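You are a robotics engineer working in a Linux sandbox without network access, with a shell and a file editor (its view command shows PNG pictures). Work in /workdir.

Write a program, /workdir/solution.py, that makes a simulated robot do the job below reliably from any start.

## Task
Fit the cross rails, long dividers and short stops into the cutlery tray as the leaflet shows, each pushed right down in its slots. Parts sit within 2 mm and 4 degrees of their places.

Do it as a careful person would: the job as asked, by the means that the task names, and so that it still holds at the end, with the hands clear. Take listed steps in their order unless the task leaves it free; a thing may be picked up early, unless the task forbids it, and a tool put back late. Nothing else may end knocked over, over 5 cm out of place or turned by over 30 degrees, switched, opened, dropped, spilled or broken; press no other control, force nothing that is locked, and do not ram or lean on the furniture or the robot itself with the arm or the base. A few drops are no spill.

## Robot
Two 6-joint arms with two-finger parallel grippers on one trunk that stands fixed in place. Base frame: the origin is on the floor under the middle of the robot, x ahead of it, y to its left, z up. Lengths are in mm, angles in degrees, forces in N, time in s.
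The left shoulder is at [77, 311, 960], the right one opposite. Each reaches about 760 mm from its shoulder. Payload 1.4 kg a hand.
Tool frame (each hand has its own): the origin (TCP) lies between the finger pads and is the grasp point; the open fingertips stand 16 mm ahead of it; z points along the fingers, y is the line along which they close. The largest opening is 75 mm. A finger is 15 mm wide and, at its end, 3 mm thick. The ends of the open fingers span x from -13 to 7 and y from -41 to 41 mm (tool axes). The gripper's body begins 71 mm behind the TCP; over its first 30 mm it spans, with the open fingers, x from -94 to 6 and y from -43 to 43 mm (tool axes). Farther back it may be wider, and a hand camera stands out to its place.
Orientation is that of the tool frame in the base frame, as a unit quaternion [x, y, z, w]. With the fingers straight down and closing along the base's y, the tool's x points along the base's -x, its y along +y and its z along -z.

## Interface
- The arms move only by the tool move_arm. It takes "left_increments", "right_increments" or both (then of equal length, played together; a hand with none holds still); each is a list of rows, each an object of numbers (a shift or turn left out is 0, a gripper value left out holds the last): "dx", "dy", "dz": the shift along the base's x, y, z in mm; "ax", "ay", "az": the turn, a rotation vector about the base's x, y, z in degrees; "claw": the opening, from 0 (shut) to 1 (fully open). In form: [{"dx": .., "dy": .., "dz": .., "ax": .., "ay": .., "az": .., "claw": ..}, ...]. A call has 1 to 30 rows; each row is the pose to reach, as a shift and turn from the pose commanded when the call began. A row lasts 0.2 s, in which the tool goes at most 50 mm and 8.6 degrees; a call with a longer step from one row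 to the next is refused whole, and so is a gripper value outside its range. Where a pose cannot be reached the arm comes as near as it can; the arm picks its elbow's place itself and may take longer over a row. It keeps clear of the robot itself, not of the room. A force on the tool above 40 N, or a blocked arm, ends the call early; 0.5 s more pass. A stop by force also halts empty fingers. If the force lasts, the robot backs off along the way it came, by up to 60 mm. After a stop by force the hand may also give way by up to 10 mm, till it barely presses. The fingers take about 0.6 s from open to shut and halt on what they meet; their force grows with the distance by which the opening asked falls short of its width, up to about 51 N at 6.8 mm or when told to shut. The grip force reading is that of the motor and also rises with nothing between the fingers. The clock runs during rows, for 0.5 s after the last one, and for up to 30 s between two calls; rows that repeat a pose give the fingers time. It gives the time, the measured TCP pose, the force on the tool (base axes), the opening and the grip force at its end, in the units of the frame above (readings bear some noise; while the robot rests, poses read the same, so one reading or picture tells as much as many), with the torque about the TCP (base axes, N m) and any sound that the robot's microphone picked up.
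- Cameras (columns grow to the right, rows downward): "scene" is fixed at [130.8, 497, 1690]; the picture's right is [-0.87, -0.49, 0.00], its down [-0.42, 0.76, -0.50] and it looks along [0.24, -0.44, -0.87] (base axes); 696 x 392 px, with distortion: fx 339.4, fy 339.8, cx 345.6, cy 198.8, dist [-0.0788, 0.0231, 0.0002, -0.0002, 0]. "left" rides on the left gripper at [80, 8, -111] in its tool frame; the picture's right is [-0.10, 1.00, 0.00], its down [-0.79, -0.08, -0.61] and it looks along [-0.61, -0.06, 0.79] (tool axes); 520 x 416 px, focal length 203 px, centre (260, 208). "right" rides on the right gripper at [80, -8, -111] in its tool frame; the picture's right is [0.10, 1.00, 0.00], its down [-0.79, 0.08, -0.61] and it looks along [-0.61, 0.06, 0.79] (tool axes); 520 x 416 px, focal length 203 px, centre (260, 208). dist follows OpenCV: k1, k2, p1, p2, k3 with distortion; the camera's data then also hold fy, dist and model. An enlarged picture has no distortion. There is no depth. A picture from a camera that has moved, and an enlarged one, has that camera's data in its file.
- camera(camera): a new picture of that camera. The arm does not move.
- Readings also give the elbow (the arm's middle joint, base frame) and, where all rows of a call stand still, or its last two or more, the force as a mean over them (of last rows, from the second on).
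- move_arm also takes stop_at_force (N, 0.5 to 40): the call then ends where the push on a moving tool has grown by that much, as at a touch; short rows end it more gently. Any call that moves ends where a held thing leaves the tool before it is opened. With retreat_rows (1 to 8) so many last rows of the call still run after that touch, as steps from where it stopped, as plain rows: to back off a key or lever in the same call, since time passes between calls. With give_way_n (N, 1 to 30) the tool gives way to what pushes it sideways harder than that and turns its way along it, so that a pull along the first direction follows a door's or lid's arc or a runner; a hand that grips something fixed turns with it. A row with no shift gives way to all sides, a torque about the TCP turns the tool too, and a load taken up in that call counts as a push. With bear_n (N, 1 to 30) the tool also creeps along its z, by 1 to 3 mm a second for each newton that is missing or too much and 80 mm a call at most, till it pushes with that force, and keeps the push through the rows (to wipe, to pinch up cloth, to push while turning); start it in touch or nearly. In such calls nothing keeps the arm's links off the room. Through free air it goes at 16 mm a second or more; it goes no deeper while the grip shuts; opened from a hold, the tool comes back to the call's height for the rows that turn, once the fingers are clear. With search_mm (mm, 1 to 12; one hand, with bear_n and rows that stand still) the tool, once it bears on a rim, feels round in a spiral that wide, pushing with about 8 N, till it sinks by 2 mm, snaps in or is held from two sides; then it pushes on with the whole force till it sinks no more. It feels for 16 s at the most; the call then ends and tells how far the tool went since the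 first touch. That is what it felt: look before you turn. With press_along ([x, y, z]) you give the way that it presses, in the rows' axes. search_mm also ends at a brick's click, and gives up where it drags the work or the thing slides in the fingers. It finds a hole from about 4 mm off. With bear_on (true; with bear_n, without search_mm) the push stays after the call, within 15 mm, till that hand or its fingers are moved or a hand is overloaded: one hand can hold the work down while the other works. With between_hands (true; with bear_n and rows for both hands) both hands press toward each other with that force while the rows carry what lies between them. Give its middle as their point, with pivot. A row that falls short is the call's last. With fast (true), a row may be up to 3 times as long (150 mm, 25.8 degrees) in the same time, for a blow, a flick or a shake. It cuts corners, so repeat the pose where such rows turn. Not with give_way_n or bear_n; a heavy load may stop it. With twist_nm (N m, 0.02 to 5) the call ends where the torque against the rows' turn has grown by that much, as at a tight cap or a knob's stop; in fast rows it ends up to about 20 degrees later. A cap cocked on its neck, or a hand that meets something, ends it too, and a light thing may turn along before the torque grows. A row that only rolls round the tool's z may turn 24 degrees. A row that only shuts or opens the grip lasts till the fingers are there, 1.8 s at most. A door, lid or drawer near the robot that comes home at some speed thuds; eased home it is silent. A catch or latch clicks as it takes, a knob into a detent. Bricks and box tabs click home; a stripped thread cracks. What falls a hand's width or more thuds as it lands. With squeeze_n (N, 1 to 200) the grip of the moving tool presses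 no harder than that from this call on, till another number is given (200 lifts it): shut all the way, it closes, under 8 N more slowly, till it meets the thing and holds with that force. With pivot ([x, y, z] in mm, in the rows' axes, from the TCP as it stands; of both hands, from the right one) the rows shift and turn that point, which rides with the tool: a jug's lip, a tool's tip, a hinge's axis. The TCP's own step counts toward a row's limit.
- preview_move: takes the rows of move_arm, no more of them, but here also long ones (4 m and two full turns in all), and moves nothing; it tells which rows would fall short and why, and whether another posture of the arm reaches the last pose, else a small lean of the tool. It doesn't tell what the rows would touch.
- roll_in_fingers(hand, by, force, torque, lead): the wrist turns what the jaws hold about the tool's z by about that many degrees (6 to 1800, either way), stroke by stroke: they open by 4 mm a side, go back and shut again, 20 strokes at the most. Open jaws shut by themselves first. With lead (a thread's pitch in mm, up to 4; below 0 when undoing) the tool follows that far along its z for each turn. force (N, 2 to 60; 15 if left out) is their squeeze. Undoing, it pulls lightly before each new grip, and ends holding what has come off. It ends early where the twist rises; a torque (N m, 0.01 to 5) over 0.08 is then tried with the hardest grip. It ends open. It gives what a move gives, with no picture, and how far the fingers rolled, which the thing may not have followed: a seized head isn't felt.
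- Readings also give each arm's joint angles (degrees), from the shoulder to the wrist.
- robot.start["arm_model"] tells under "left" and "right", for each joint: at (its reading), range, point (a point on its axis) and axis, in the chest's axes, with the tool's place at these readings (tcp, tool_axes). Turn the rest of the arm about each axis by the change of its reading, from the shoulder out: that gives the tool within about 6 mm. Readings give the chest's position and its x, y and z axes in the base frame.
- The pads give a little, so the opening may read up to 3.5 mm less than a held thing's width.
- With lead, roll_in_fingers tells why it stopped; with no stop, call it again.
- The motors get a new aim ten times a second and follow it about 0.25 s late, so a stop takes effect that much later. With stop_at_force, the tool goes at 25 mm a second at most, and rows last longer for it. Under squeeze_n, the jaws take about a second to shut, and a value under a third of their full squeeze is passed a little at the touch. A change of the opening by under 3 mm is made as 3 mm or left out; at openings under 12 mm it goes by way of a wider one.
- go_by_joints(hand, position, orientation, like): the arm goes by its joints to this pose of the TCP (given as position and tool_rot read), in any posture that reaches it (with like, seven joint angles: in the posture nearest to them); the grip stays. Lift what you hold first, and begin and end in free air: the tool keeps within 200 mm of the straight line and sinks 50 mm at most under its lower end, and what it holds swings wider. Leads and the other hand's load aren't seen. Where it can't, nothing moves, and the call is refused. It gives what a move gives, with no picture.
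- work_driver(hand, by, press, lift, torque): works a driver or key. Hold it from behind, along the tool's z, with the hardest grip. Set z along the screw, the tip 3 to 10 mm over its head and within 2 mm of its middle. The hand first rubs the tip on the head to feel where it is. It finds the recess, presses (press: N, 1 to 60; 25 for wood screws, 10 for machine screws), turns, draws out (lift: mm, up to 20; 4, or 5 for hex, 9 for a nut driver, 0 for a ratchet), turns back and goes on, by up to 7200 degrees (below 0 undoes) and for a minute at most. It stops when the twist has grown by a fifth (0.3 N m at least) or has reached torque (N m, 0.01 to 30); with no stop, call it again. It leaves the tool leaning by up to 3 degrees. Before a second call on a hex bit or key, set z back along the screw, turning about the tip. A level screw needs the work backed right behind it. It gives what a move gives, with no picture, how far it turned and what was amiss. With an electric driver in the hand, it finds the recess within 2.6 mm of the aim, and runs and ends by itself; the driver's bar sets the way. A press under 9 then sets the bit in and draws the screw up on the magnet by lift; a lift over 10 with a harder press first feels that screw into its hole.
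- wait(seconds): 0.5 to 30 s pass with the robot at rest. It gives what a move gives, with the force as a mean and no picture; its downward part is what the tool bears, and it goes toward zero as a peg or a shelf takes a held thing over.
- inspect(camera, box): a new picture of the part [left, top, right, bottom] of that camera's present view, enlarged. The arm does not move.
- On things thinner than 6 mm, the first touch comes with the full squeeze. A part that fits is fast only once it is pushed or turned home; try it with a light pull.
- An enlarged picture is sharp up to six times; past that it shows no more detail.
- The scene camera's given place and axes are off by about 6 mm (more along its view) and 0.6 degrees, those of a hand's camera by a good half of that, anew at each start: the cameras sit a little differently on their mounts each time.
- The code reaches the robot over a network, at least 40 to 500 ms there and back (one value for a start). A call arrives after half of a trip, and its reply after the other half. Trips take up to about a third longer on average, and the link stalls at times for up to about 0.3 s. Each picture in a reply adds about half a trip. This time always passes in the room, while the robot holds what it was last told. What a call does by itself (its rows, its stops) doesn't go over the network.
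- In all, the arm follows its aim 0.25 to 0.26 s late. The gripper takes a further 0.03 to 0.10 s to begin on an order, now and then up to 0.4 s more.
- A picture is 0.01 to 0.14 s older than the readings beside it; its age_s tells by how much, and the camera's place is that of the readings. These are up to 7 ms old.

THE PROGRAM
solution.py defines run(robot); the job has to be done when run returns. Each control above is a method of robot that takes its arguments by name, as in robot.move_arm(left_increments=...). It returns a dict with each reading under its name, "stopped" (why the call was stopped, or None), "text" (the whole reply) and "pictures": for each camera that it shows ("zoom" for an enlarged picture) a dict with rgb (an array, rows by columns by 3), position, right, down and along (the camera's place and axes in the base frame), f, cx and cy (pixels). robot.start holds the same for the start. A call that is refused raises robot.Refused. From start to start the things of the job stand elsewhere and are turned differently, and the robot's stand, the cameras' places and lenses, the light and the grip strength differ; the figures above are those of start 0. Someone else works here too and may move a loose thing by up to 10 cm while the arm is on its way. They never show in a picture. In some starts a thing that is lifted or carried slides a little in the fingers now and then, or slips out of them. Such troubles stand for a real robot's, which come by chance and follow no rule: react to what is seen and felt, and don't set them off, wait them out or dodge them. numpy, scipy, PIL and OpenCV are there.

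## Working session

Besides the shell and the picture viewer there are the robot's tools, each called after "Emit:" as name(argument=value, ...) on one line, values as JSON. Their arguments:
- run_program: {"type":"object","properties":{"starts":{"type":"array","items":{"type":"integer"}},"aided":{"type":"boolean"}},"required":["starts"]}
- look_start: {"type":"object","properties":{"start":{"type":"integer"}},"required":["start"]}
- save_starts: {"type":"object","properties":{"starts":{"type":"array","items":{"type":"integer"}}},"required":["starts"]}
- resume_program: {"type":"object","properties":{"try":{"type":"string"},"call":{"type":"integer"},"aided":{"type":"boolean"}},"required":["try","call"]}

Start 0 reads:
time: 0.0
left_position: [258.3, 467.4, 995.6]
left_tool_rot: [-0.002, 1.0, 0.005, 0.001]
left_wrist_force: [-0.5, 0.1, 0.8]
left_moment: [0.01, 0.03, -0.01]
left_gripper_width: 74.9
left_grasp_force: 0.0
left_joint angles: [-34.4, 4.5, 0.0, 96.3, 78.8, 90.5, -34.2]
left_elbow: [94.1, 323.0, 1223.1]
right_position: [266.9, -458.8, 968.9]
right_tool_rot: [0.001, 1.0, -0.007, 0.0]
right_wrist_force: [0.9, 0.5, -0.1]
right_moment: [0.03, 0.03, -0.01]
right_gripper_width: 74.9
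right_grasp_force: 0.0
right_joint angles: [-31.9, 5.1, 0.0, 101.9, 72.7, 90.7, -31.8]
right_elbow: [96.9, -322.9, 1223.0]
chest position: [0.0, 0.0, 960.0]
chest axes: [[1.0, -0.0002, 0.0], [0.0002, 1.0, 0.0], [0.0, 0.0, 1.0]]
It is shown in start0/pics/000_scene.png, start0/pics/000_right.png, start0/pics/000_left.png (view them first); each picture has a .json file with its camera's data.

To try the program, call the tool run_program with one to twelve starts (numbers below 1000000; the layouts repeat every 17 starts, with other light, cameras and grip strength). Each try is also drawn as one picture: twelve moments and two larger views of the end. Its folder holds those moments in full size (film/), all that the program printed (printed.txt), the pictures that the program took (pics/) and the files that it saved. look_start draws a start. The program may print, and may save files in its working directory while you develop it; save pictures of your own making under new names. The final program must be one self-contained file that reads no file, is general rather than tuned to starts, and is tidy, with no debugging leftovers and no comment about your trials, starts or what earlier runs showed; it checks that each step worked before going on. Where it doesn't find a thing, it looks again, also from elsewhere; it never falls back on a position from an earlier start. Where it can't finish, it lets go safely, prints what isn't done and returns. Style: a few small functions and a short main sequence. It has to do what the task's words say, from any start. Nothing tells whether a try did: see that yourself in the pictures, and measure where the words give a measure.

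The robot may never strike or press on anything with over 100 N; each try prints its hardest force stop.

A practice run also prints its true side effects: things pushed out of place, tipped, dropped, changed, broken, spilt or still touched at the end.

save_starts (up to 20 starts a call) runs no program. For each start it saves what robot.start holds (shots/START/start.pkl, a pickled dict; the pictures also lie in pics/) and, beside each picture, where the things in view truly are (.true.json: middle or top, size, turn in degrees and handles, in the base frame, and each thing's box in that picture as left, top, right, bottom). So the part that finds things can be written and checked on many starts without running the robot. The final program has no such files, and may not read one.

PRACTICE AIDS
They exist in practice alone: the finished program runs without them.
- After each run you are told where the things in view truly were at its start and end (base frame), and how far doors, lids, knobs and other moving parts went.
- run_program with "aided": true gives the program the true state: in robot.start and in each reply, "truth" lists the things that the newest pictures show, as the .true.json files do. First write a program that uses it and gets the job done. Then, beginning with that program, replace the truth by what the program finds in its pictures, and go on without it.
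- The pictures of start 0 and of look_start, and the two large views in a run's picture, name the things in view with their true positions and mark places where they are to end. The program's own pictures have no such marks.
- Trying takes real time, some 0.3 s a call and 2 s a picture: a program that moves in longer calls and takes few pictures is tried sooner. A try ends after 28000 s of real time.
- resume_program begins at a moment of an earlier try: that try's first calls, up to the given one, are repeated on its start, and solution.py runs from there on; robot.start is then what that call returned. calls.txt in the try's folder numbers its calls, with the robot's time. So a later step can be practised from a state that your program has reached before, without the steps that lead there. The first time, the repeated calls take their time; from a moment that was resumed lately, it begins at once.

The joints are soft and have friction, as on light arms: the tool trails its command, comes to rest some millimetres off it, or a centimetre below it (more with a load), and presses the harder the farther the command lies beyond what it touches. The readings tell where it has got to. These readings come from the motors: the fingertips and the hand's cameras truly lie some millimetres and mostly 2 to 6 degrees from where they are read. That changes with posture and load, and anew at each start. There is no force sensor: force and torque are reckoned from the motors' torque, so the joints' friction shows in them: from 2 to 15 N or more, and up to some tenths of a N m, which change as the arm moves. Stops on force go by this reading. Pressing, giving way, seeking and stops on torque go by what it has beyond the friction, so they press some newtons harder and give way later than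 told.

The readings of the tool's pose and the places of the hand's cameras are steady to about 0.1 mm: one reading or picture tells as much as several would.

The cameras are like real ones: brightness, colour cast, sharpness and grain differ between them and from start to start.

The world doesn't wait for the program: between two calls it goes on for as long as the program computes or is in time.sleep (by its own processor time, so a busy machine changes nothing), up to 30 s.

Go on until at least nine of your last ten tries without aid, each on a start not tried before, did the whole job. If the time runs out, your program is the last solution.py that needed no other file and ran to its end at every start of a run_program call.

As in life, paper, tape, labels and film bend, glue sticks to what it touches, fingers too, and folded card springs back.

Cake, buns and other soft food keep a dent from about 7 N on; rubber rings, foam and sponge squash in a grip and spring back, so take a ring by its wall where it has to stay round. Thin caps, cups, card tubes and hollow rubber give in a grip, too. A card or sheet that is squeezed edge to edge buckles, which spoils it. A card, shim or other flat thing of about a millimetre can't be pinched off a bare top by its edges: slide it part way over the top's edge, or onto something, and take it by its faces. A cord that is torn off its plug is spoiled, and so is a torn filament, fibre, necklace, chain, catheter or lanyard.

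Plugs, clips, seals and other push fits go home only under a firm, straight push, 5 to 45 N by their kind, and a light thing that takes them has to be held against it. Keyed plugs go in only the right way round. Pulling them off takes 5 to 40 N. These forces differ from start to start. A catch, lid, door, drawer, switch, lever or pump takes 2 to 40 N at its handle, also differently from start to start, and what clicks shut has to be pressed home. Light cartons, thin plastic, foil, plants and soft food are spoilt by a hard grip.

```bash
cd /workdir; ls -laR . | head -50; cat start0/pics/*.json; nproc; free -g; python3 -c "import cv2, scipy, numpy; print(cv2.__version__, scipy.__version__, numpy.__version__)"; pip list 2>/dev/null
```

```text
.:
total 16
drwxr-xr-x  4 agent agent 4096 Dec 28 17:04 .
drwxr-xr-x 22 root  root  4096 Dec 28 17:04 ..
drwxr-xr-x  2 agent agent 4096 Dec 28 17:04 pics
drwxr-xr-x  3 agent agent 4096 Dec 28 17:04 start0

./pics:
total 8
drwxr-xr-x 2 agent agent 4096 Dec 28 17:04 .
drwxr-xr-x 4 agent agent 4096 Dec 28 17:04 ..

./start0:
total 12
drwxr-xr-x 3 agent agent 4096 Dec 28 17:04 .
drwxr-xr-x 4 agent agent 4096 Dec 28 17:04 ..
drwxr-xr-x 2 agent agent 4096 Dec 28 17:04 pics

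./start0/pics:
total 1108
drwxr-xr-x 2 agent agent   4096 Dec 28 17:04 .
drwxr-xr-x 3 agent agent   4096 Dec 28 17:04 ..
-rw-r--r-- 1 agent agent    196 Jan  1  1970 000_left.json
-rw-r--r-- 1 agent agent 341012 Jan  1  1970 000_left.png
-rw-r--r-- 1 agent agent    198 Jan  1  1970 000_right.json
-rw-r--r-- 1 agent agent 324206 Jan  1  1970 000_right.png
-rw-r--r-- 1 agent agent    276 Jan  1  1970 000_scene.json
-rw-r--r-- 1 agent agent 441426 Jan  1  1970 000_scene.png
{"position": [177.1, 473.6, 1106.3], "right": [0.0958, 0.9954, 0.0123], "down": [0.7862, -0.0832, 0.6124], "along": [0.6105, -0.0489, -0.7905], "f": 203.3, "cx": 260.0, "cy": 208.0, "age_s": 0.02}{"position": [185.8, -465.2, 1080.0], "right": [-0.0938, 0.9955, -0.0124], "down": [0.7873, 0.0818, 0.6111], "along": [0.6094, 0.0476, -0.7914], "f": 203.3, "cx": 260.0, "cy": 208.0, "age_s": 0.036}{"position": [130.8, 497.0, 1690.0], "right": [-0.8722, -0.4891, 0.0], "down": [-0.4235, 0.7552, -0.5003], "along": [0.2447, -0.4363, -0.8659], "f": 339.4, "cx": 345.6, "cy": 198.8, "fy": 339.8, "dist": [-0.0788, 0.0231, 0.0002, -0.0002, 0], "model": "radial", "age_s": 0.051}2
               total        used        free      shared  buff/cache   available
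Mem:               3           0           3           0           0           3
Swap:              0           0           0
4.12.0 1.16.1 2.3.5
```

View /workdir/start0/pics/000_scene.png

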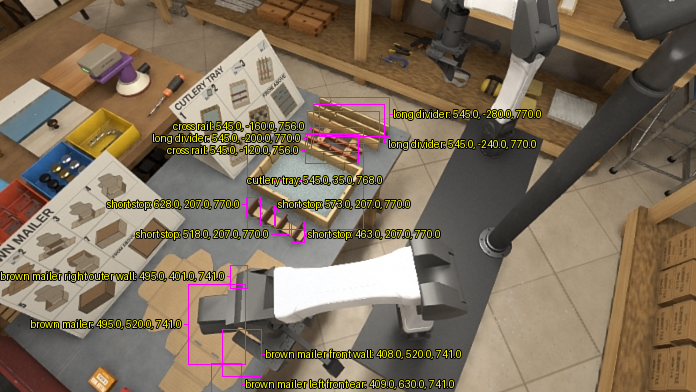

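View /workdir/start0/pics/000_right.png

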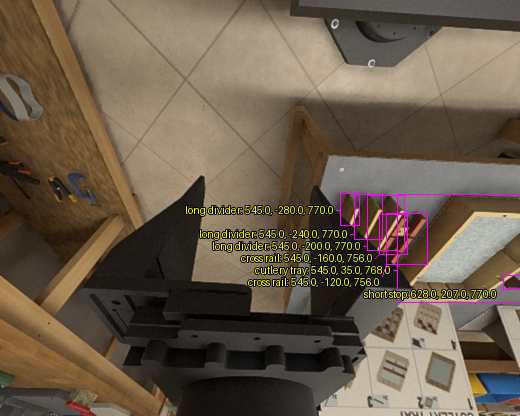

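View /workdir/start0/pics/000_left.png

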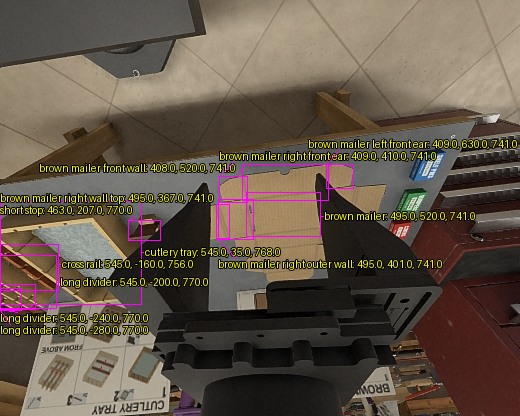

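Emit:
save_starts(starts=[0,1,2,3,4,5,6,7,8,9,10,11,12,13,14,15,16])

```text
shots/0: start.pkl, pics/000_scene.true.json, pics/000_right.true.json, pics/000_left.true.json
shots/1: start.pkl, pics/000_scene.true.json, pics/000_right.true.json, pics/000_left.true.json
shots/2: start.pkl, pics/000_scene.true.json, pics/000_right.true.json, pics/000_left.true.json
shots/3: start.pkl, pics/000_scene.true.json, pics/000_right.true.json, pics/000_left.true.json
shots/4: start.pkl, pics/000_scene.true.json, pics/000_right.true.json, pics/000_left.true.json
shots/5: start.pkl, pics/000_scene.true.json, pics/000_right.true.json, pics/000_left.true.json
shots/6: start.pkl, pics/000_scene.true.json, pics/000_right.true.json, pics/000_left.true.json
shots/7: start.pkl, pics/000_scene.true.json, pics/000_right.true.json, pics/000_left.true.json
shots/8: start.pkl, pics/000_scene.true.json, pics/000_right.true.json, pics/000_left.true.json
shots/9: start.pkl, pics/000_scene.true.json, pics/000_right.true.json, pics/000_left.true.json
shots/10: start.pkl, pics/000_scene.true.json, pics/000_right.true.json, pics/000_left.true.json
shots/11: start.pkl, pics/000_scene.true.json, pics/000_right.true.json, pics/000_left.true.json
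shots/12: start.pkl, pics/000_scene.true.json, pics/000_right.true.json, pics/000_left.true.json
shots/13: start.pkl, pics/000_scene.true.json, pics/000_right.true.json, pics/000_left.true.json
shots/14: start.pkl, pics/000_scene.true.json, pics/000_right.true.json, pics/000_left.true.json
shots/15: start.pkl, pics/000_scene.true.json, pics/000_right.true.json, pics/000_left.true.json
shots/16: start.pkl, pics/000_scene.true.json, pics/000_right.true.json, pics/000_left.true.json
```

```bash
cd /workdir; ls shots/0 shots/0/pics; cat shots/0/pics/000_scene.true.json; echo; python3 -c "
import pickle
d=pickle.load(open('shots/0/start.pkl','rb'))
for k,v in d.items():
    if k=='pictures':
        for c,p in v.items(): print(c,{a:(b if a!='rgb' else b.shape) for a,b in p.items()})
    else: print(k,repr(v))
"
```

```text
shots/0:
pics
start.pkl

shots/0/pics:
000_left.json
000_left.png
000_left.true.json
000_right.json
000_right.png
000_right.true.json
000_scene.json
000_scene.png
000_scene.true.json
{"time_s": 0.0, "things": [{"name": "cutlery tray", "centre": [545.0, 35.0, 768.0], "size": [220.0, 300.0, 56.0], "yaw": -90.0, "tilt": 0, "foot_top_z": [740.0, 796.0], "box": [247, 133, 363, 229]}, {"name": "cross rail", "centre": [545.0, -120.0, 756.0], "size": [207.0, 10.0, 22.0], "yaw": 0.0, "tilt": 0, "foot_top_z": [745.0, 767.0], "box": [305, 134, 358, 163]}, {"name": "cross rail", "centre": [545.0, -160.0, 756.0], "size": [207.0, 10.0, 22.0], "yaw": 0.0, "tilt": 0, "foot_top_z": [745.0, 767.0], "box": [311, 127, 363, 155]}, {"name": "long divider", "centre": [545.0, -200.0, 770.0], "size": [6.0, 287.0, 50.0], "yaw": -90.0, "tilt": 0, "foot_top_z": [745.0, 795.0], "box": [307, 111, 379, 151]}, {"name": "long divider", "centre": [545.0, -240.0, 770.0], "size": [6.0, 287.0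, 50.0], "yaw": -90.0, "tilt": 0, "foot_top_z": [745.0, 795.0], "box": [313, 104, 384, 143]}, {"name": "long divider", "centre": [545.0, -280.0, 770.0], "size": [6.0, 287.0, 50.0], "yaw": -90.0, "tilt": 0, "foot_top_z": [745.0, 795.0], "box": [319, 97, 389, 136]}, {"name": "short stop", "centre": [463.0, 207.0, 770.0], "size": [56.0, 6.0, 50.0], "yaw": -90.0, "tilt": 0, "foot_top_z": [745.0, 795.0], "box": [291, 221, 304, 242]}, {"name": "short stop", "centre": [518.0, 207.0, 770.0], "size": [56.0, 6.0, 50.0], "yaw": -90.0, "tilt": 0, "foot_top_z": [745.0, 795.0], "box": [275, 213, 289, 234]}, {"name": "short stop", "centre": [573.0, 207.0, 770.0], "size": [56.0, 6.0, 50.0], "yaw": -90.0, "tilt": 0, "foot_top_z": [745.0, 795.0], "box": [260, 205, 274, 225]}, {"name": "short stop", "centre": [628.0, 207.0, 770.0], "size": [56.0, 6.0, 50.0], "yaw": -90.0, "tilt": 0, "foot_top_z": [745.0, 795.0], "box": [246, 197, 260, 217]}, {"name": "brown mailer front wall", "centre": [408.0, 520.0, 741.0], "moves": "turns", "axis": [0.0, 1.0, 0.0], "pivot": [439.0, 520.0, 741.0], "now": 0.0, "shut_open": [90.0, 0.0], "box": [222, 329, 261, 376]}, {"name": "brown mailer right front ear", "centre": [409.0, 410.0, 741.0], "handles": [[413.0, 391.0, 741.0]], "moves": "turns", "axis": [-1.0, 0.0, 0.0], "pivot": [407.0, 435.0, 741.0], "now": -0.0, "shut_open": [90.0, 0.0]}, {"name": "brown mailer left front ear", "centre": [409.0, 630.0, 741.0], "handles": [[413.0, 649.0, 741.0]], "moves": "turns", "axis": [1.0, 0.0, 0.0], "pivot": [407.0, 605.0, 741.0], "now": -0.0, "shut_open": [90.0, 0.0], "box": [211, 363, 241, 392]}, {"name": "brown mailer", "centre": [495.0, 520.0, 741.0], "size": [176.0, 113.0, 3.0], "yaw": -90.0, "tilt": 0, "foot_top_z": [740.0, 743.0], "box": [188, 284, 245, 364]}, {"name":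 "brown mailer right outer wall", "centre": [495.0, 401.0, 741.0], "moves": "turns", "axis": [-1.0, 0.0, 0.0], "pivot": [495.0, 432.0, 741.0], "now": -0.0, "shut_open": [90.0, 0.0], "box": [230, 265, 247, 288]}, {"name": "brown mailer right wall top", "centre": [495.0, 367.0, 741.0], "moves": "turns", "axis": [-1.0, 0.0, 0.0], "pivot": [495.0, 371.0, 741.0], "now": 0.0, "shut_open": [90.0, 0.0]}]}
stopped None
text 'time: 0.0\nleft_position: [258.3, 467.4, 995.6]\nleft_tool_rot: [-0.002, 1.0, 0.005, 0.001]\nleft_wrist_force: [-0.5, 0.1, 0.8]\nleft_moment: [0.01, 0.03, -0.01]\nleft_gripper_width: 74.9\nleft_grasp_force: 0.0\nleft_joint angles: [-34.4, 4.5, 0.0, 96.3, 78.8, 90.5, -34.2]\nleft_elbow: [94.1, 323.0, 1223.1]\nright_position: [266.9, -458.8, 968.9]\nright_tool_rot: [0.001, 1.0, -0.007, 0.0]\nright_wrist_force: [0.9, 0.5, -0.1]\nright_moment: [0.03, 0.03, -0.01]\nright_gripper_width: 74.9\nright_grasp_force: 0.0\nright_joint angles: [-31.9, 5.1, 0.0, 101.9, 72.7, 90.7, -31.8]\nright_elbow: [96.9, -322.9, 1223.0]\nchest position: [0.0, 0.0, 960.0]\nchest axes: [[1.0, -0.0002, 0.0], [0.0002, 1.0, 0.0], [0.0, 0.0, 1.0]]'
time 0.0
left_position [258.3, 467.4, 995.6]
left_tool_rot [-0.002, 1.0, 0.005, 0.001]
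left_wrist_force [-0.5, 0.1, 0.8]
left_moment [0.01, 0.03, -0.01]
left_gripper_width 74.9
left_grasp_force 0.0
left_joint angles [-34.4, 4.5, 0.0, 96.3, 78.8, 90.5, -34.2]
left_elbow [94.1, 323.0, 1223.1]
right_position [266.9, -458.8, 968.9]
right_tool_rot [0.001, 1.0, -0.007, 0.0]
right_wrist_force [0.9, 0.5, -0.1]
right_moment [0.03, 0.03, -0.01]
right_gripper_width 74.9
right_grasp_force 0.0
right_joint angles [-31.9, 5.1, 0.0, 101.9, 72.7, 90.7, -31.8]
right_elbow [96.9, -322.9, 1223.0]
chest position [0.0, 0.0, 960.0]
chest axes [[1.0, -0.0002, 0.0], [0.0002, 1.0, 0.0], [0.0, 0.0, 1.0]]
scene {'position': array([ 130.8,  497. , 1690. ]), 'right': array([-0.8722, -0.4891,  0.    ]), 'down': array([-0.4235,  0.7552, -0.5003]), 'along': array([ 0.2447, -0.4363, -0.8659]), 'f': 339.4, 'cx': 345.6, 'cy': 198.8, 'fy': 339.8, 'dist': array([-0.0788,  0.0231,  0.0002, -0.0002,  0.    ]), 'model': 'radial', 'age_s': 0.051, 'rgb': (392, 696, 3)}
right {'position': array([ 185.8, -465.2, 1080. ]), 'right': array([-0.0938,  0.9955, -0.0124]), 'down': array([0.7873, 0.0818, 0.6111]), 'along': array([ 0.6094,  0.0476, -0.7914]), 'f': 203.3, 'cx': 260.0, 'cy': 208.0, 'age_s': 0.036, 'rgb': (416, 520, 3)}
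left {'position': array([ 177.1,  473.6, 1106.3]), 'right': array([0.0958, 0.9954, 0.0123]), 'down': array([ 0.7862, -0.0832,  0.6124]), 'along': array([ 0.6105, -0.0489, -0.7905]), 'f': 203.3, 'cx': 260.0, 'cy': 208.0, 'age_s': 0.02, 'rgb': (416, 520, 3)}
arm_model {'left': {'at': [-34.43, 4.54, 0.0, 96.27, 78.79, 90.47, -34.24], 'range': [[-148.0, 173.0], [-88.0, 118.0], [0.0, 0.0], [2.0, 175.0], [-88.0, 88.0], [2.0, 178.0], [-118.0, 118.0]], 'point': [[60.0, 300.0, -40.9], [76.5, 311.3, 0.0], [76.5, 311.3, 0.0], [93.8, 323.1, 263.2], [301.5, 465.5, 276.1], [334.5, 488.2, 202.4], [302.0, 466.2, 166.8]], 'axis': [[0.0, 0.0, -1.0], [-0.5654, 0.8248, 0.0], [0.0, 0.0, 0.0], [-0.5654, 0.8248, 0.0], [-0.5654, 0.8248, 0.0], [0.8248, 0.5654, 0.0069], [-0.001, -0.0107, 0.9999]], 'slides': [False, False, False, False, False, False, False], 'tcp': [258.1, 467.5, 35.8], 'tool_axes': [[-1.0, -0.0032, -0.001], [-0.0032, 0.9999, 0.0107], [0.001, 0.0107, -0.9999]]}, 'right': {'at': [-31.92, 5.1, 0.0, 101.85, 72.65, 90.71, -31.81], 'range': [[-148.0, 173.0], [-88.0, 118.0], [0.0, 0.0], [2.0, 175.0], [-88.0, 88.0], [2.0, 178.0], [-118.0, 118.0]], 'point': [[60.0, -300.0, -40.9], [77.0, -310.6, 0.0], [77.0, -310.6, 0.0], [96.9, -323.0, 263.0], [310.7, -456.1, 248.9], [344.6, -477.3, 175.2], [311.1, -456.9, 139.6]], 'axis': [[0.0, 0.0, 1.0], [0.5287, 0.8488, 0.0], [0.0, 0.0, 0.0], [0.5287, 0.8488, 0.0], [0.5287, 0.8488, 0.0], [-0.8488, 0.5287, -0.0069], [-0.0007, -0.0141, -0.9999]], 'slides': [False, False, False, False, False, False, False], 'tcp': [267.0, -458.7, 8.7], 'tool_axes': [[-1.0, 0.002, 0.0007], [0.0019, 0.9999, -0.0141], [-0.0007, -0.0141, -0.9999]]}}
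```

```bash
cd /workdir; python3 -c "
import cv2, numpy as np
ims=[cv2.imread(f'shots/{i}/pics/000_scene.png') for i in range(17)]
for k in range(3):
    s=ims[k*6:k*6+6]
    while len(s)<6: s.append(np.zeros_like(ims[0]))
    cv2.imwrite(f'/tmp/m{k}.png',np.vstack([np.hstack(s[0:2]),np.hstack(s[2:4]),np.hstack(s[4:6])]))
"
```

```text
(no output)
```

View /tmp/m0.png

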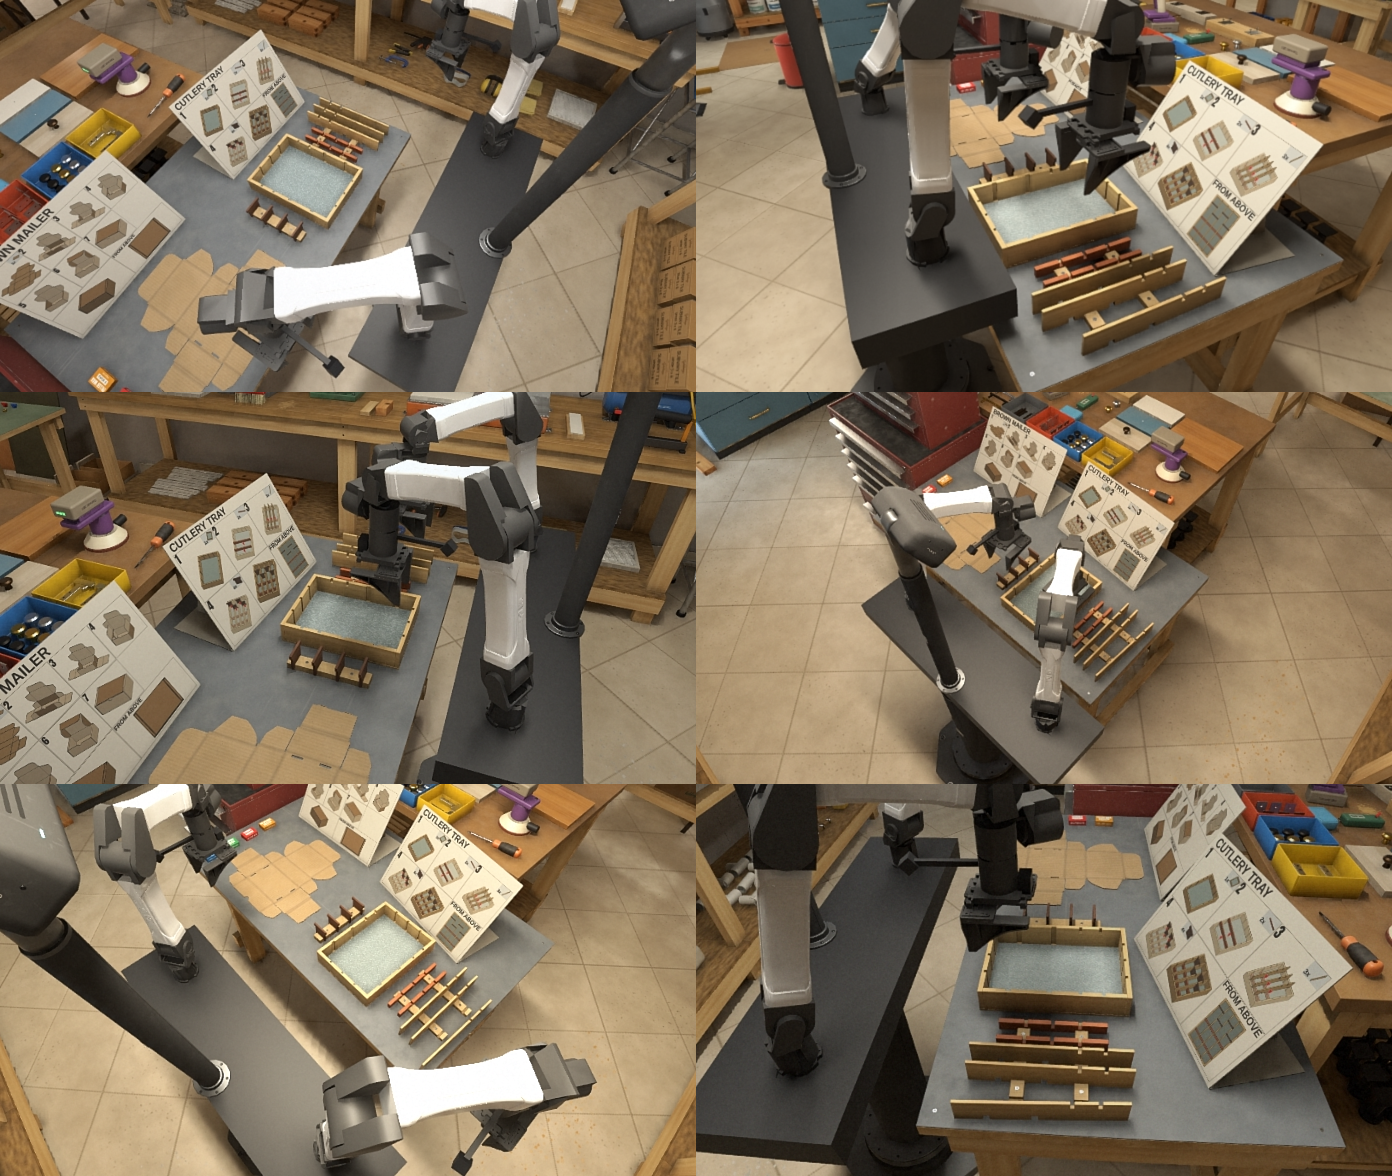

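View /tmp/m1.png

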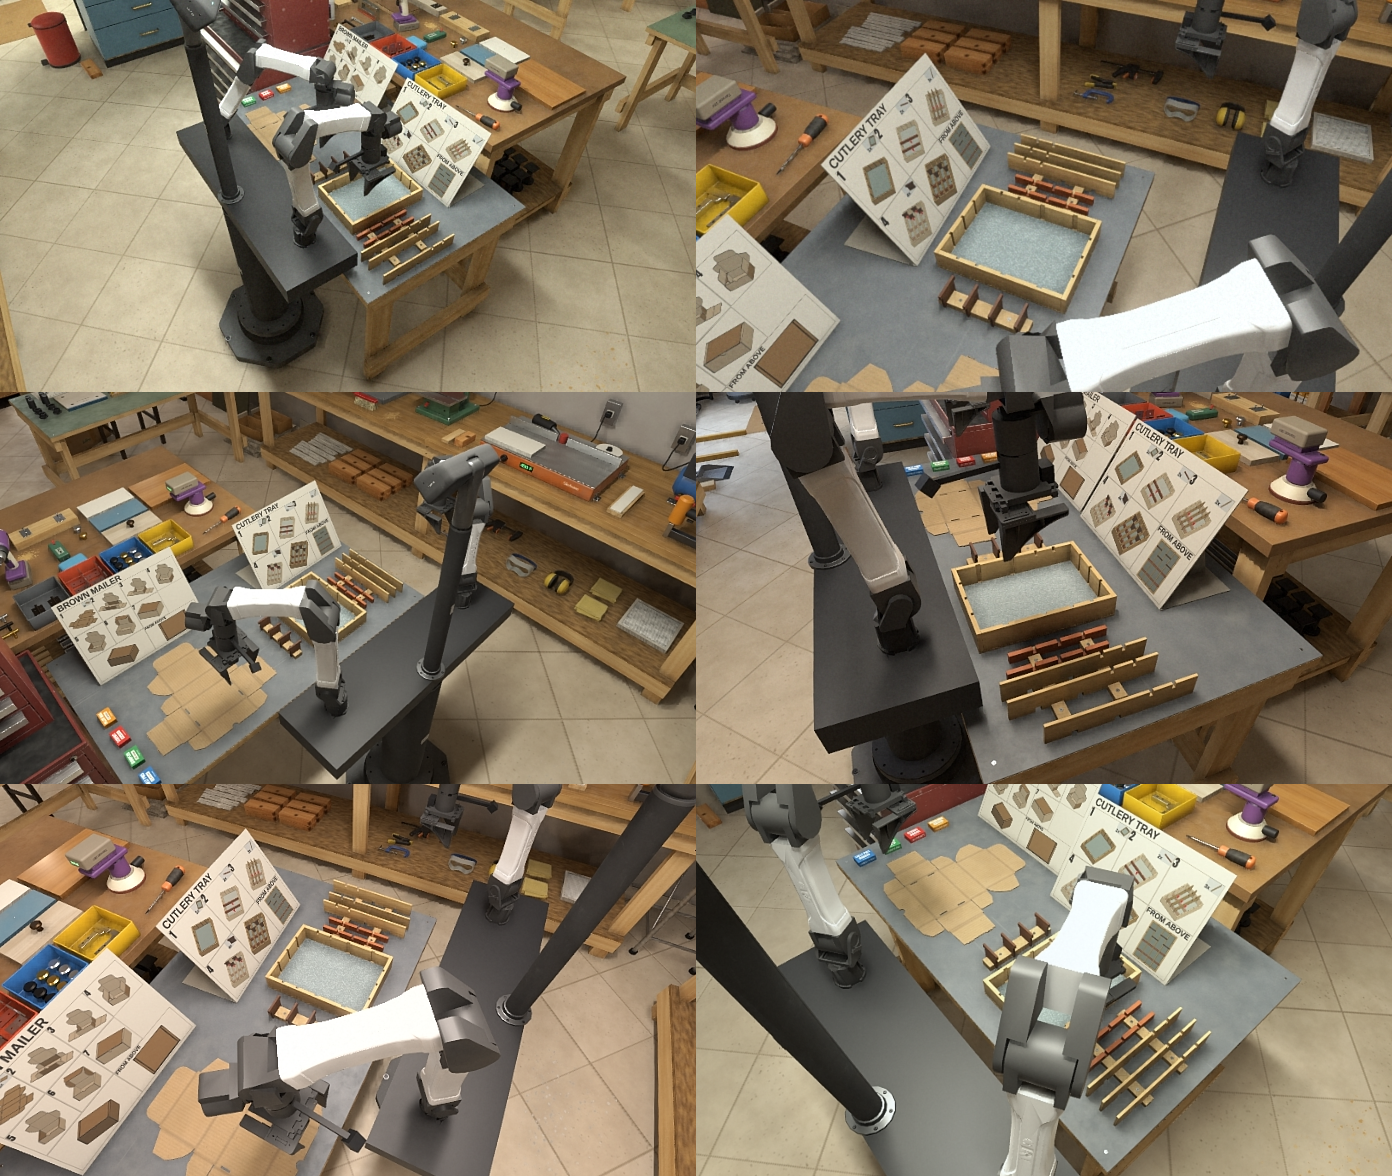

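View /tmp/m2.png

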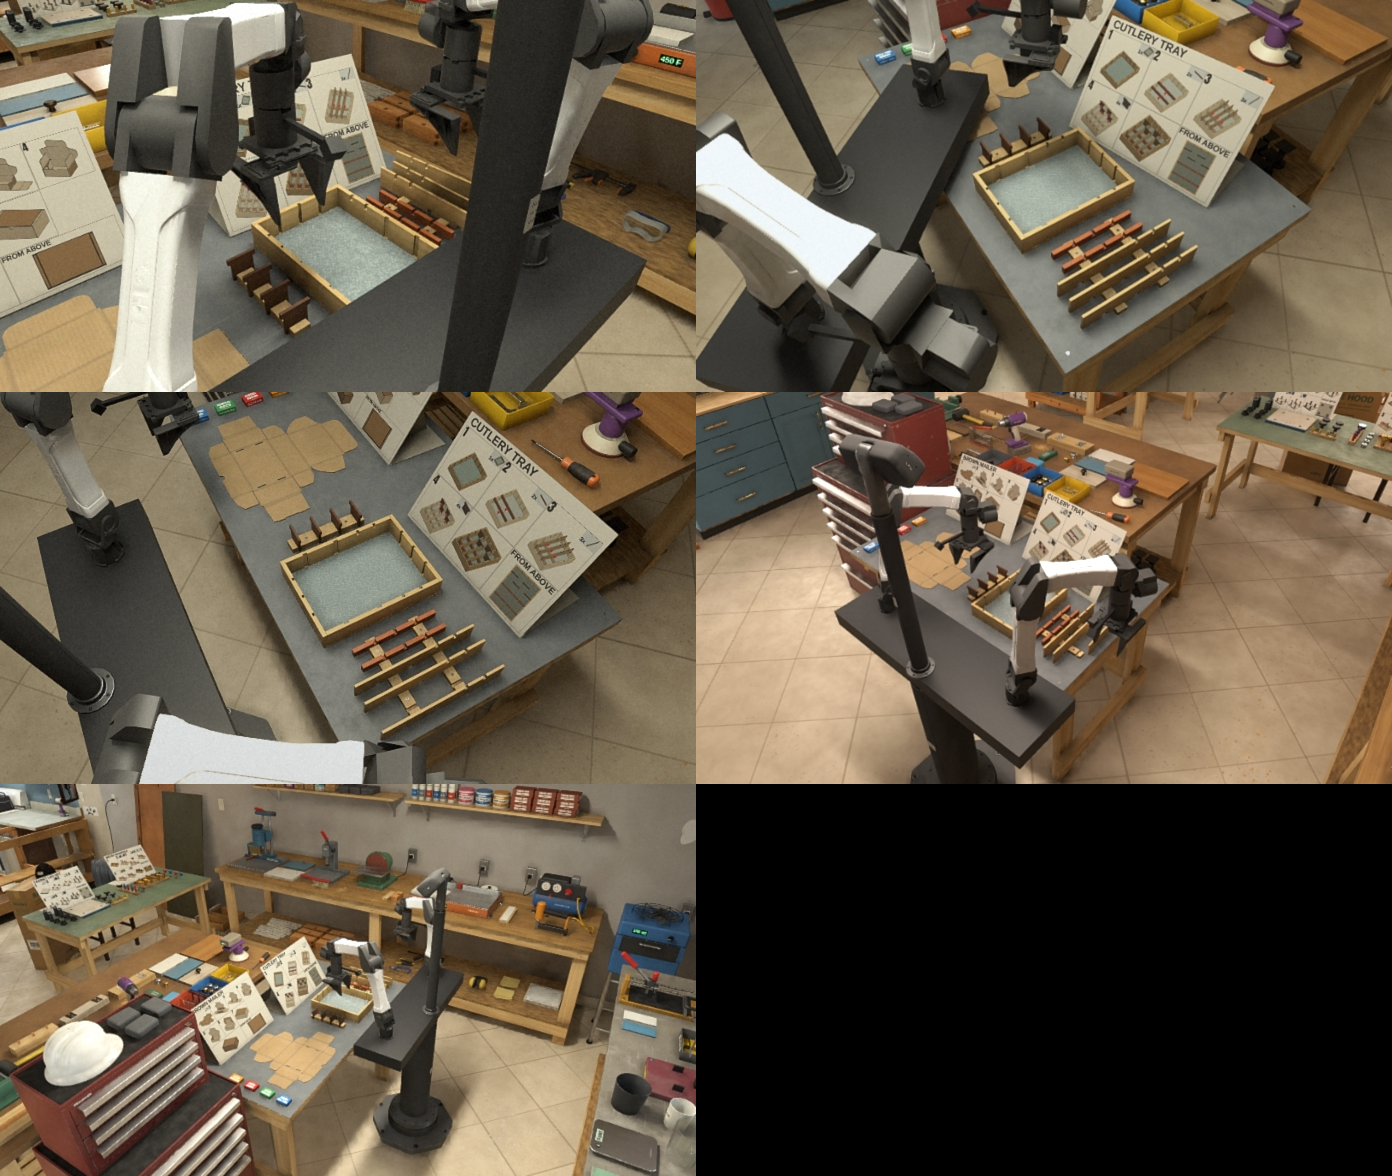

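```bash
cd /workdir; python3 -c "
import json,pickle
for i in range(17):
    th={}
    for c in ['scene','left','right']:
        for t in json.load(open(f'shots/{i}/pics/000_{c}.true.json'))['things']:
            th[(t['name'],tuple(t['centre']))]=t
    d=pickle.load(open(f'shots/{i}/start.pkl','rb'))
    print(i, d['left_position'], d['right_position'], d['chest position'], d['scene']['position'])
    for (n,c),t in th.items():
        if n in('cutlery tray','cross rail','long divider','short stop'): print('   ',n,c,t.get('size'),t.get('yaw'))
    print('    other:',sorted(set(n for (n,c),t in th.items() if 'size' in t and n not in('cutlery tray','cross rail','long divider','short stop'))))
"
```

```text
Traceback (most recent call last):
  File "<string>", line 9, in <module>
    print(i, d['left_position'], d['right_position'], d['chest position'], d['scene']['position'])
                                                                           ~^^^^^^^^^
KeyError: 'scene'
```

```bash
cd /workdir; python3 -c "
import json,pickle
for i in range(17):
    th={}
    for c in ['scene','left','right']:
        for t in json.load(open(f'shots/{i}/pics/000_{c}.true.json'))['things']:
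            th[(t['name'],tuple(t['centre']))]=t
    d=pickle.load(open(f'shots/{i}/start.pkl','rb'))
    if i<2: print(d.keys(), d.get('pictures',{}).keys())
    p=d.get('pictures',d)
    print(i, d['left_position'], d['right_position'], d['chest position'], p['scene']['position'], p['scene']['f'],p['left']['f'],p['right']['f'],p['left']['rgb'].shape, 'dist' in p['left'])
    s=''
    for (n,c),t in th.items():
        if n in('cutlery tray','cross rail','long divider','short stop'): s+=' %s%s/%d'%(n.split()[1][:3],tuple(int(x) for x in c),t.get('yaw'))
    print('  ',s)
    print('  ',set(tuple(t['size']) for (n,c),t in th.items() if n in('cutlery tray','cross rail','long divider','short stop')))
"
```

```text
dict_keys(['stopped', 'text', 'time', 'left_position', 'left_tool_rot', 'left_wrist_force', 'left_moment', 'left_gripper_width', 'left_grasp_force', 'left_joint angles', 'left_elbow', 'right_position', 'right_tool_rot', 'right_wrist_force', 'right_moment', 'right_gripper_width', 'right_grasp_force', 'right_joint angles', 'right_elbow', 'chest position', 'chest axes', 'pictures', 'arm_model']) dict_keys(['scene', 'right', 'left'])
0 [258.3, 467.4, 995.6] [266.9, -458.8, 968.9] [0.0, 0.0, 960.0] [ 130.8  497.  1690. ] 339.4 203.3 203.3 (416, 520, 3) False
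    tra(545, 35, 768)/-90 rai(545, -120, 756)/0 rai(545, -160, 756)/0 div(545, -200, 770)/-90 div(545, -240, 770)/-90 div(545, -280, 770)/-90 sto(463, 207, 770)/-90 sto(518, 207, 770)/-90 sto(573, 207, 770)/-90 sto(628, 207, 770)/-90
   {(56.0, 6.0, 50.0), (220.0, 300.0, 56.0), (207.0, 10.0, 22.0), (6.0, 287.0, 50.0)}
dict_keys(['stopped', 'text', 'time', 'left_position', 'left_tool_rot', 'left_wrist_force', 'left_moment', 'left_gripper_width', 'left_grasp_force', 'left_joint angles', 'left_elbow', 'right_position', 'right_tool_rot', 'right_wrist_force', 'right_moment', 'right_gripper_width', 'right_grasp_force', 'right_joint angles', 'right_elbow', 'chest position', 'chest axes', 'pictures', 'arm_model']) dict_keys(['scene', 'right', 'left'])
1 [269.0, -48.7, 971.5] [305.2, -342.6, 969.8] [0.1, 0.1, 960.1] [  -4.4 -889.3 1377.3] 468.0 203.3 203.3 (416, 520, 3) False
    tra(345, -165, 768)/-90 rai(345, -320, 756)/0 rai(345, -360, 756)/0 div(345, -400, 770)/-90 div(345, -440, 770)/-90 div(385, -504, 765)/-89 sto(263, 7, 770)/-90 sto(318, 7, 770)/-90 sto(373, 7, 770)/-90 sto(428, 7, 770)/-90
   {(56.0, 6.0, 50.0), (220.0, 300.0, 56.0), (207.0, 10.0, 22.0), (6.0, 287.0, 50.0)}
2 [307.3, 128.4, 970.1] [310.2, -121.4, 970.0] [0.1, -0.1, 959.8] [ 142.6  923.1 1593.3] 491.1 203.3 203.3 (416, 520, 3) False
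    tra(445, 35, 768)/-90 rai(445, -120, 756)/0 rai(445, -160, 756)/0 div(445, -200, 770)/-90 div(445, -240, 770)/-90 div(450, -307, 765)/-91 sto(363, 207, 770)/-90 sto(418, 207, 770)/-90 sto(473, 207, 770)/-90 sto(528, 207, 770)/-90
   {(56.0, 6.0, 50.0), (220.0, 300.0, 56.0), (207.0, 10.0, 22.0), (6.0, 287.0, 50.0)}
3 [303.1, 139.1, 1005.4] [314.7, -113.4, 970.0] [0.0, 0.0, 960.0] [-309.3 -640.4 2230.4] 491.1 203.3 203.3 (416, 520, 3) False
    tra(445, 35, 768)/-90 rai(445, -120, 756)/0 rai(445, -160, 756)/0 div(445, -200, 770)/-90 div(445, -240, 770)/-90 div(443, -303, 765)/-93 sto(363, 207, 770)/-90 sto(418, 207, 770)/-90 sto(473, 207, 770)/-90 sto(528, 207, 770)/-90
   {(56.0, 6.0, 50.0), (220.0, 300.0, 56.0), (207.0, 10.0, 22.0), (6.0, 287.0, 50.0)}
4 [257.8, 468.0, 968.9] [267.9, -459.5, 1007.2] [0.1, -0.2, 960.2] [  40.2 -372.7 1698.1] 359.9 203.3 203.3 (416, 520, 3) False
    tra(545, 35, 768)/-90 rai(545, -120, 756)/0 rai(545, -160, 756)/0 div(545, -200, 770)/-90 div(545, -240, 770)/-90 div(514, -312, 765)/-92 sto(463, 207, 770)/-90 sto(518, 207, 770)/-90 sto(573, 207, 770)/-90 sto(628, 207, 770)/-90
   {(56.0, 6.0, 50.0), (220.0, 300.0, 56.0), (207.0, 10.0, 22.0), (6.0, 287.0, 50.0)}
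5 [296.9, 153.4, 1019.6] [316.9, -102.0, 970.2] [0.1, 0.1, 960.0] [ 461.6 -690.2 1423.7] 457.8 203.3 203.3 (416, 520, 3) False
    tra(445, 35, 768)/-90 rai(445, -120, 756)/0 rai(445, -160, 756)/0 div(445, -200, 770)/-90 div(445, -240, 770)/-90 div(434, -307, 765)/-87 sto(363, 207, 770)/-90 sto(418, 207, 770)/-90 sto(473, 207, 770)/-90 sto(528, 207, 770)/-90
   {(56.0, 6.0, 50.0), (220.0, 300.0, 56.0), (207.0, 10.0, 22.0), (6.0, 287.0, 50.0)}
6 [271.5, -27.7, 972.3] [264.7, -291.6, 970.7] [-0.0, -0.1, 960.0] [ -362.8 -1164.9  2024.3] 491.1 203.3 203.3 (416, 520, 3) False
    tra(393, -185, 768)/-91 rai(345, -320, 756)/0 rai(345, -360, 756)/0 div(345, -400, 770)/-90 div(345, -440, 770)/-90 div(353, -507, 765)/-90 sto(263, 7, 770)/-90 sto(318, 7, 770)/-90 sto(373, 7, 770)/-90 sto(428, 7, 770)/-90
   {(56.0, 6.0, 50.0), (220.0, 300.0, 56.0), (207.0, 10.0, 22.0), (6.0, 287.0, 50.0)}
7 [258.9, 471.6, 970.1] [265.3, -455.8, 1010.7] [-0.2, 0.0, 960.2] [ 235.4  622.9 1627.4] 491.1 203.3 203.3 (416, 520, 3) False
    tra(545, 35, 768)/-90 rai(545, -120, 756)/0 rai(545, -160, 756)/0 div(545, -200, 770)/-90 div(545, -240, 770)/-90 div(545, -280, 770)/-90 sto(463, 207, 770)/-90 sto(518, 207, 770)/-90 sto(573, 207, 770)/-90 sto(628, 207, 770)/-90
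   {(56.0, 6.0, 50.0), (220.0, 300.0, 56.0), (207.0, 10.0, 22.0), (6.0, 287.0, 50.0)}
8 [255.3, 467.0, 997.7] [266.6, -454.1, 995.0] [-0.1, -0.1, 959.9] [-505.2  834.2 2094.6] 491.1 203.3 203.3 (416, 520, 3) False
    tra(445, 35, 768)/-90 rai(445, -120, 756)/0 rai(445, -160, 756)/0 div(445, -200, 770)/-90 div(445, -240, 770)/-90 div(445, -280, 770)/-90 sto(363, 207, 770)/-90 sto(418, 207, 770)/-90 sto(473, 207, 770)/-90 sto(528, 207, 770)/-90
   {(56.0, 6.0, 50.0), (220.0, 300.0, 56.0), (207.0, 10.0, 22.0), (6.0, 287.0, 50.0)}
9 [316.5, 347.1, 968.0] [246.0, -305.6, 1017.0] [-0.0, 0.2, 960.0] [  96.4 -876.7 1407.3] 446.3 203.3 203.3 (416, 520, 3) False
    tra(345, -165, 768)/-90 rai(345, -320, 756)/0 rai(329, -360, 756)/0 div(345, -400, 770)/-90 div(345, -440, 770)/-90 div(386, -504, 765)/-91 sto(263, 7, 770)/-90 sto(318, 7, 770)/-90 sto(373, 7, 770)/-90 sto(428, 7, 770)/-90
   {(56.0, 6.0, 50.0), (220.0, 300.0, 56.0), (207.0, 10.0, 22.0), (6.0, 287.0, 50.0)}
10 [256.3, 468.9, 969.1] [268.5, -457.7, 968.5] [-0.1, -0.1, 959.8] [ 144.7  566.6 1624.8] 362.2 203.3 203.3 (416, 520, 3) False
    tra(445, 35, 768)/-90 rai(445, -120, 756)/0 rai(445, -160, 756)/0 div(445, -200, 770)/-90 div(445, -240, 770)/-90 div(462, -307, 765)/-90 sto(363, 207, 770)/-90 sto(418, 207, 770)/-90 sto(473, 207, 770)/-90 sto(528, 207, 770)/-90
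   {(56.0, 6.0, 50.0), (220.0, 300.0, 56.0), (207.0, 10.0, 22.0), (6.0, 287.0, 50.0)}
11 [255.2, 467.1, 1022.8] [314.5, -109.9, 970.1] [-0.1, -0.1, 960.0] [  15.4 -394.1 1596.1] 437.6 203.3 203.3 (416, 520, 3) False
    tra(445, 35, 768)/-90 rai(445, -120, 756)/0 rai(445, -160, 756)/0 div(445, -200, 770)/-90 div(445, -240, 770)/-90 div(445, -280, 770)/-90 sto(363, 207, 770)/-90 sto(418, 207, 770)/-90 sto(473, 207, 770)/-90 sto(528, 207, 770)/-90
   {(56.0, 6.0, 50.0), (220.0, 300.0, 56.0), (207.0, 10.0, 22.0), (6.0, 287.0, 50.0)}
12 [270.9, -27.9, 970.8] [240.1, -361.2, 969.1] [-0.0, 0.2, 960.1] [-209.5  301.1 1362.4] 491.1 203.3 203.3 (416, 520, 3) False
    tra(345, -165, 768)/-90 rai(345, -320, 756)/0 rai(345, -360, 756)/0 div(345, -400, 770)/-90 div(345, -440, 770)/-90 div(384, -501, 765)/-86 sto(263, 7, 770)/-90 sto(318, 7, 770)/-90 sto(373, 7, 770)/-90 sto(428, 7, 770)/-90
   {(56.0, 6.0, 50.0), (220.0, 300.0, 56.0), (207.0, 10.0, 22.0), (6.0, 287.0, 50.0)}
13 [296.6, 259.3, 1004.0] [303.6, -387.7, 967.7] [-0.2, -0.0, 960.1] [ 533.3 -541.2 1573.3] 466.6 203.3 203.3 (416, 520, 3) False
    tra(396, 163, 768)/-45 rai(506, 53, 756)/45 rai(534, 25, 756)/45 div(562, -3, 770)/-45 div(590, -32, 770)/-45 div(619, -60, 770)/-45 sto(216, 226, 770)/-45 sto(255, 265, 770)/-45 sto(294, 304, 770)/-45 sto(333, 343, 770)/-45
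   {(56.0, 6.0, 50.0), (220.0, 300.0, 56.0), (207.0, 10.0, 22.0), (6.0, 287.0, 50.0)}
14 [258.6, 467.8, 968.9] [264.8, -455.7, 998.1] [-0.1, -0.1, 960.0] [ 219.  -511.3 1703.5] 491.1 203.3 203.3 (416, 520, 3) False
    tra(545, 35, 768)/-90 rai(545, -120, 756)/0 rai(545, -160, 756)/0 div(545, -200, 770)/-90 div(545, -240, 770)/-90 div(547, -304, 765)/-90 sto(463, 207, 770)/-90 sto(518, 207, 770)/-90 sto(573, 207, 770)/-90 sto(628, 207, 770)/-90
   {(56.0, 6.0, 50.0), (220.0, 300.0, 56.0), (207.0, 10.0, 22.0), (6.0, 287.0, 50.0)}
15 [297.8, 152.3, 970.2] [266.5, -454.5, 1012.4] [0.0, 0.0, 959.8] [-557.1 -915.1 2006.5] 491.1 203.3 203.3 (416, 520, 3) False
    tra(445, 35, 768)/-90 rai(445, -120, 756)/0 rai(445, -160, 756)/0 div(445, -200, 770)/-90 div(445, -240, 770)/-90 div(554, -301, 765)/-88 sto(363, 207, 770)/-90 sto(418, 207, 770)/-90 sto(473, 207, 770)/-90 sto(528, 207, 770)/-90
   {(56.0, 6.0, 50.0), (220.0, 300.0, 56.0), (207.0, 10.0, 22.0), (6.0, 287.0, 50.0)}
16 [344.3, 192.9, 970.0] [268.5, -457.6, 968.4] [-0.0, -0.2, 960.0] [-717.8 1988.1 2302.9] 491.1 203.3 203.3 (416, 520, 3) False
    tra(445, 35, 768)/-90 rai(496, -96, 751)/-1 rai(445, -160, 756)/0 div(445, -200, 770)/-90 div(445, -240, 770)/-90 div(445, -280, 770)/-90 sto(363, 207, 770)/-90 sto(418, 207, 770)/-90 sto(473, 207, 770)/-90 sto(528, 207, 770)/-90
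   {(56.0, 6.0, 50.0), (220.0, 300.0, 56.0), (207.0, 10.0, 22.0), (6.0, 287.0, 50.0)}
```

```bash
cd /workdir; cat > solution.py <<'EOF'
import numpy as np
from PIL import Image
def run(robot):
    def z(cam, box, name):
        r = robot.inspect(camera=cam, box=box)
        print(name, r['text'], {k:(v if k!='rgb' else v.shape) for k,v in r['pictures']['zoom'].items()})
    z('scene',[160,20,310,180],'leaflet')
    z('scene',[240,120,370,250],'tray')
    z('scene',[295,90,395,170],'rack')
    print(robot.start.get('truth'))
    print([a for a in dir(robot) if not a.startswith('_')])
EOF
```

```text
(no output)
```

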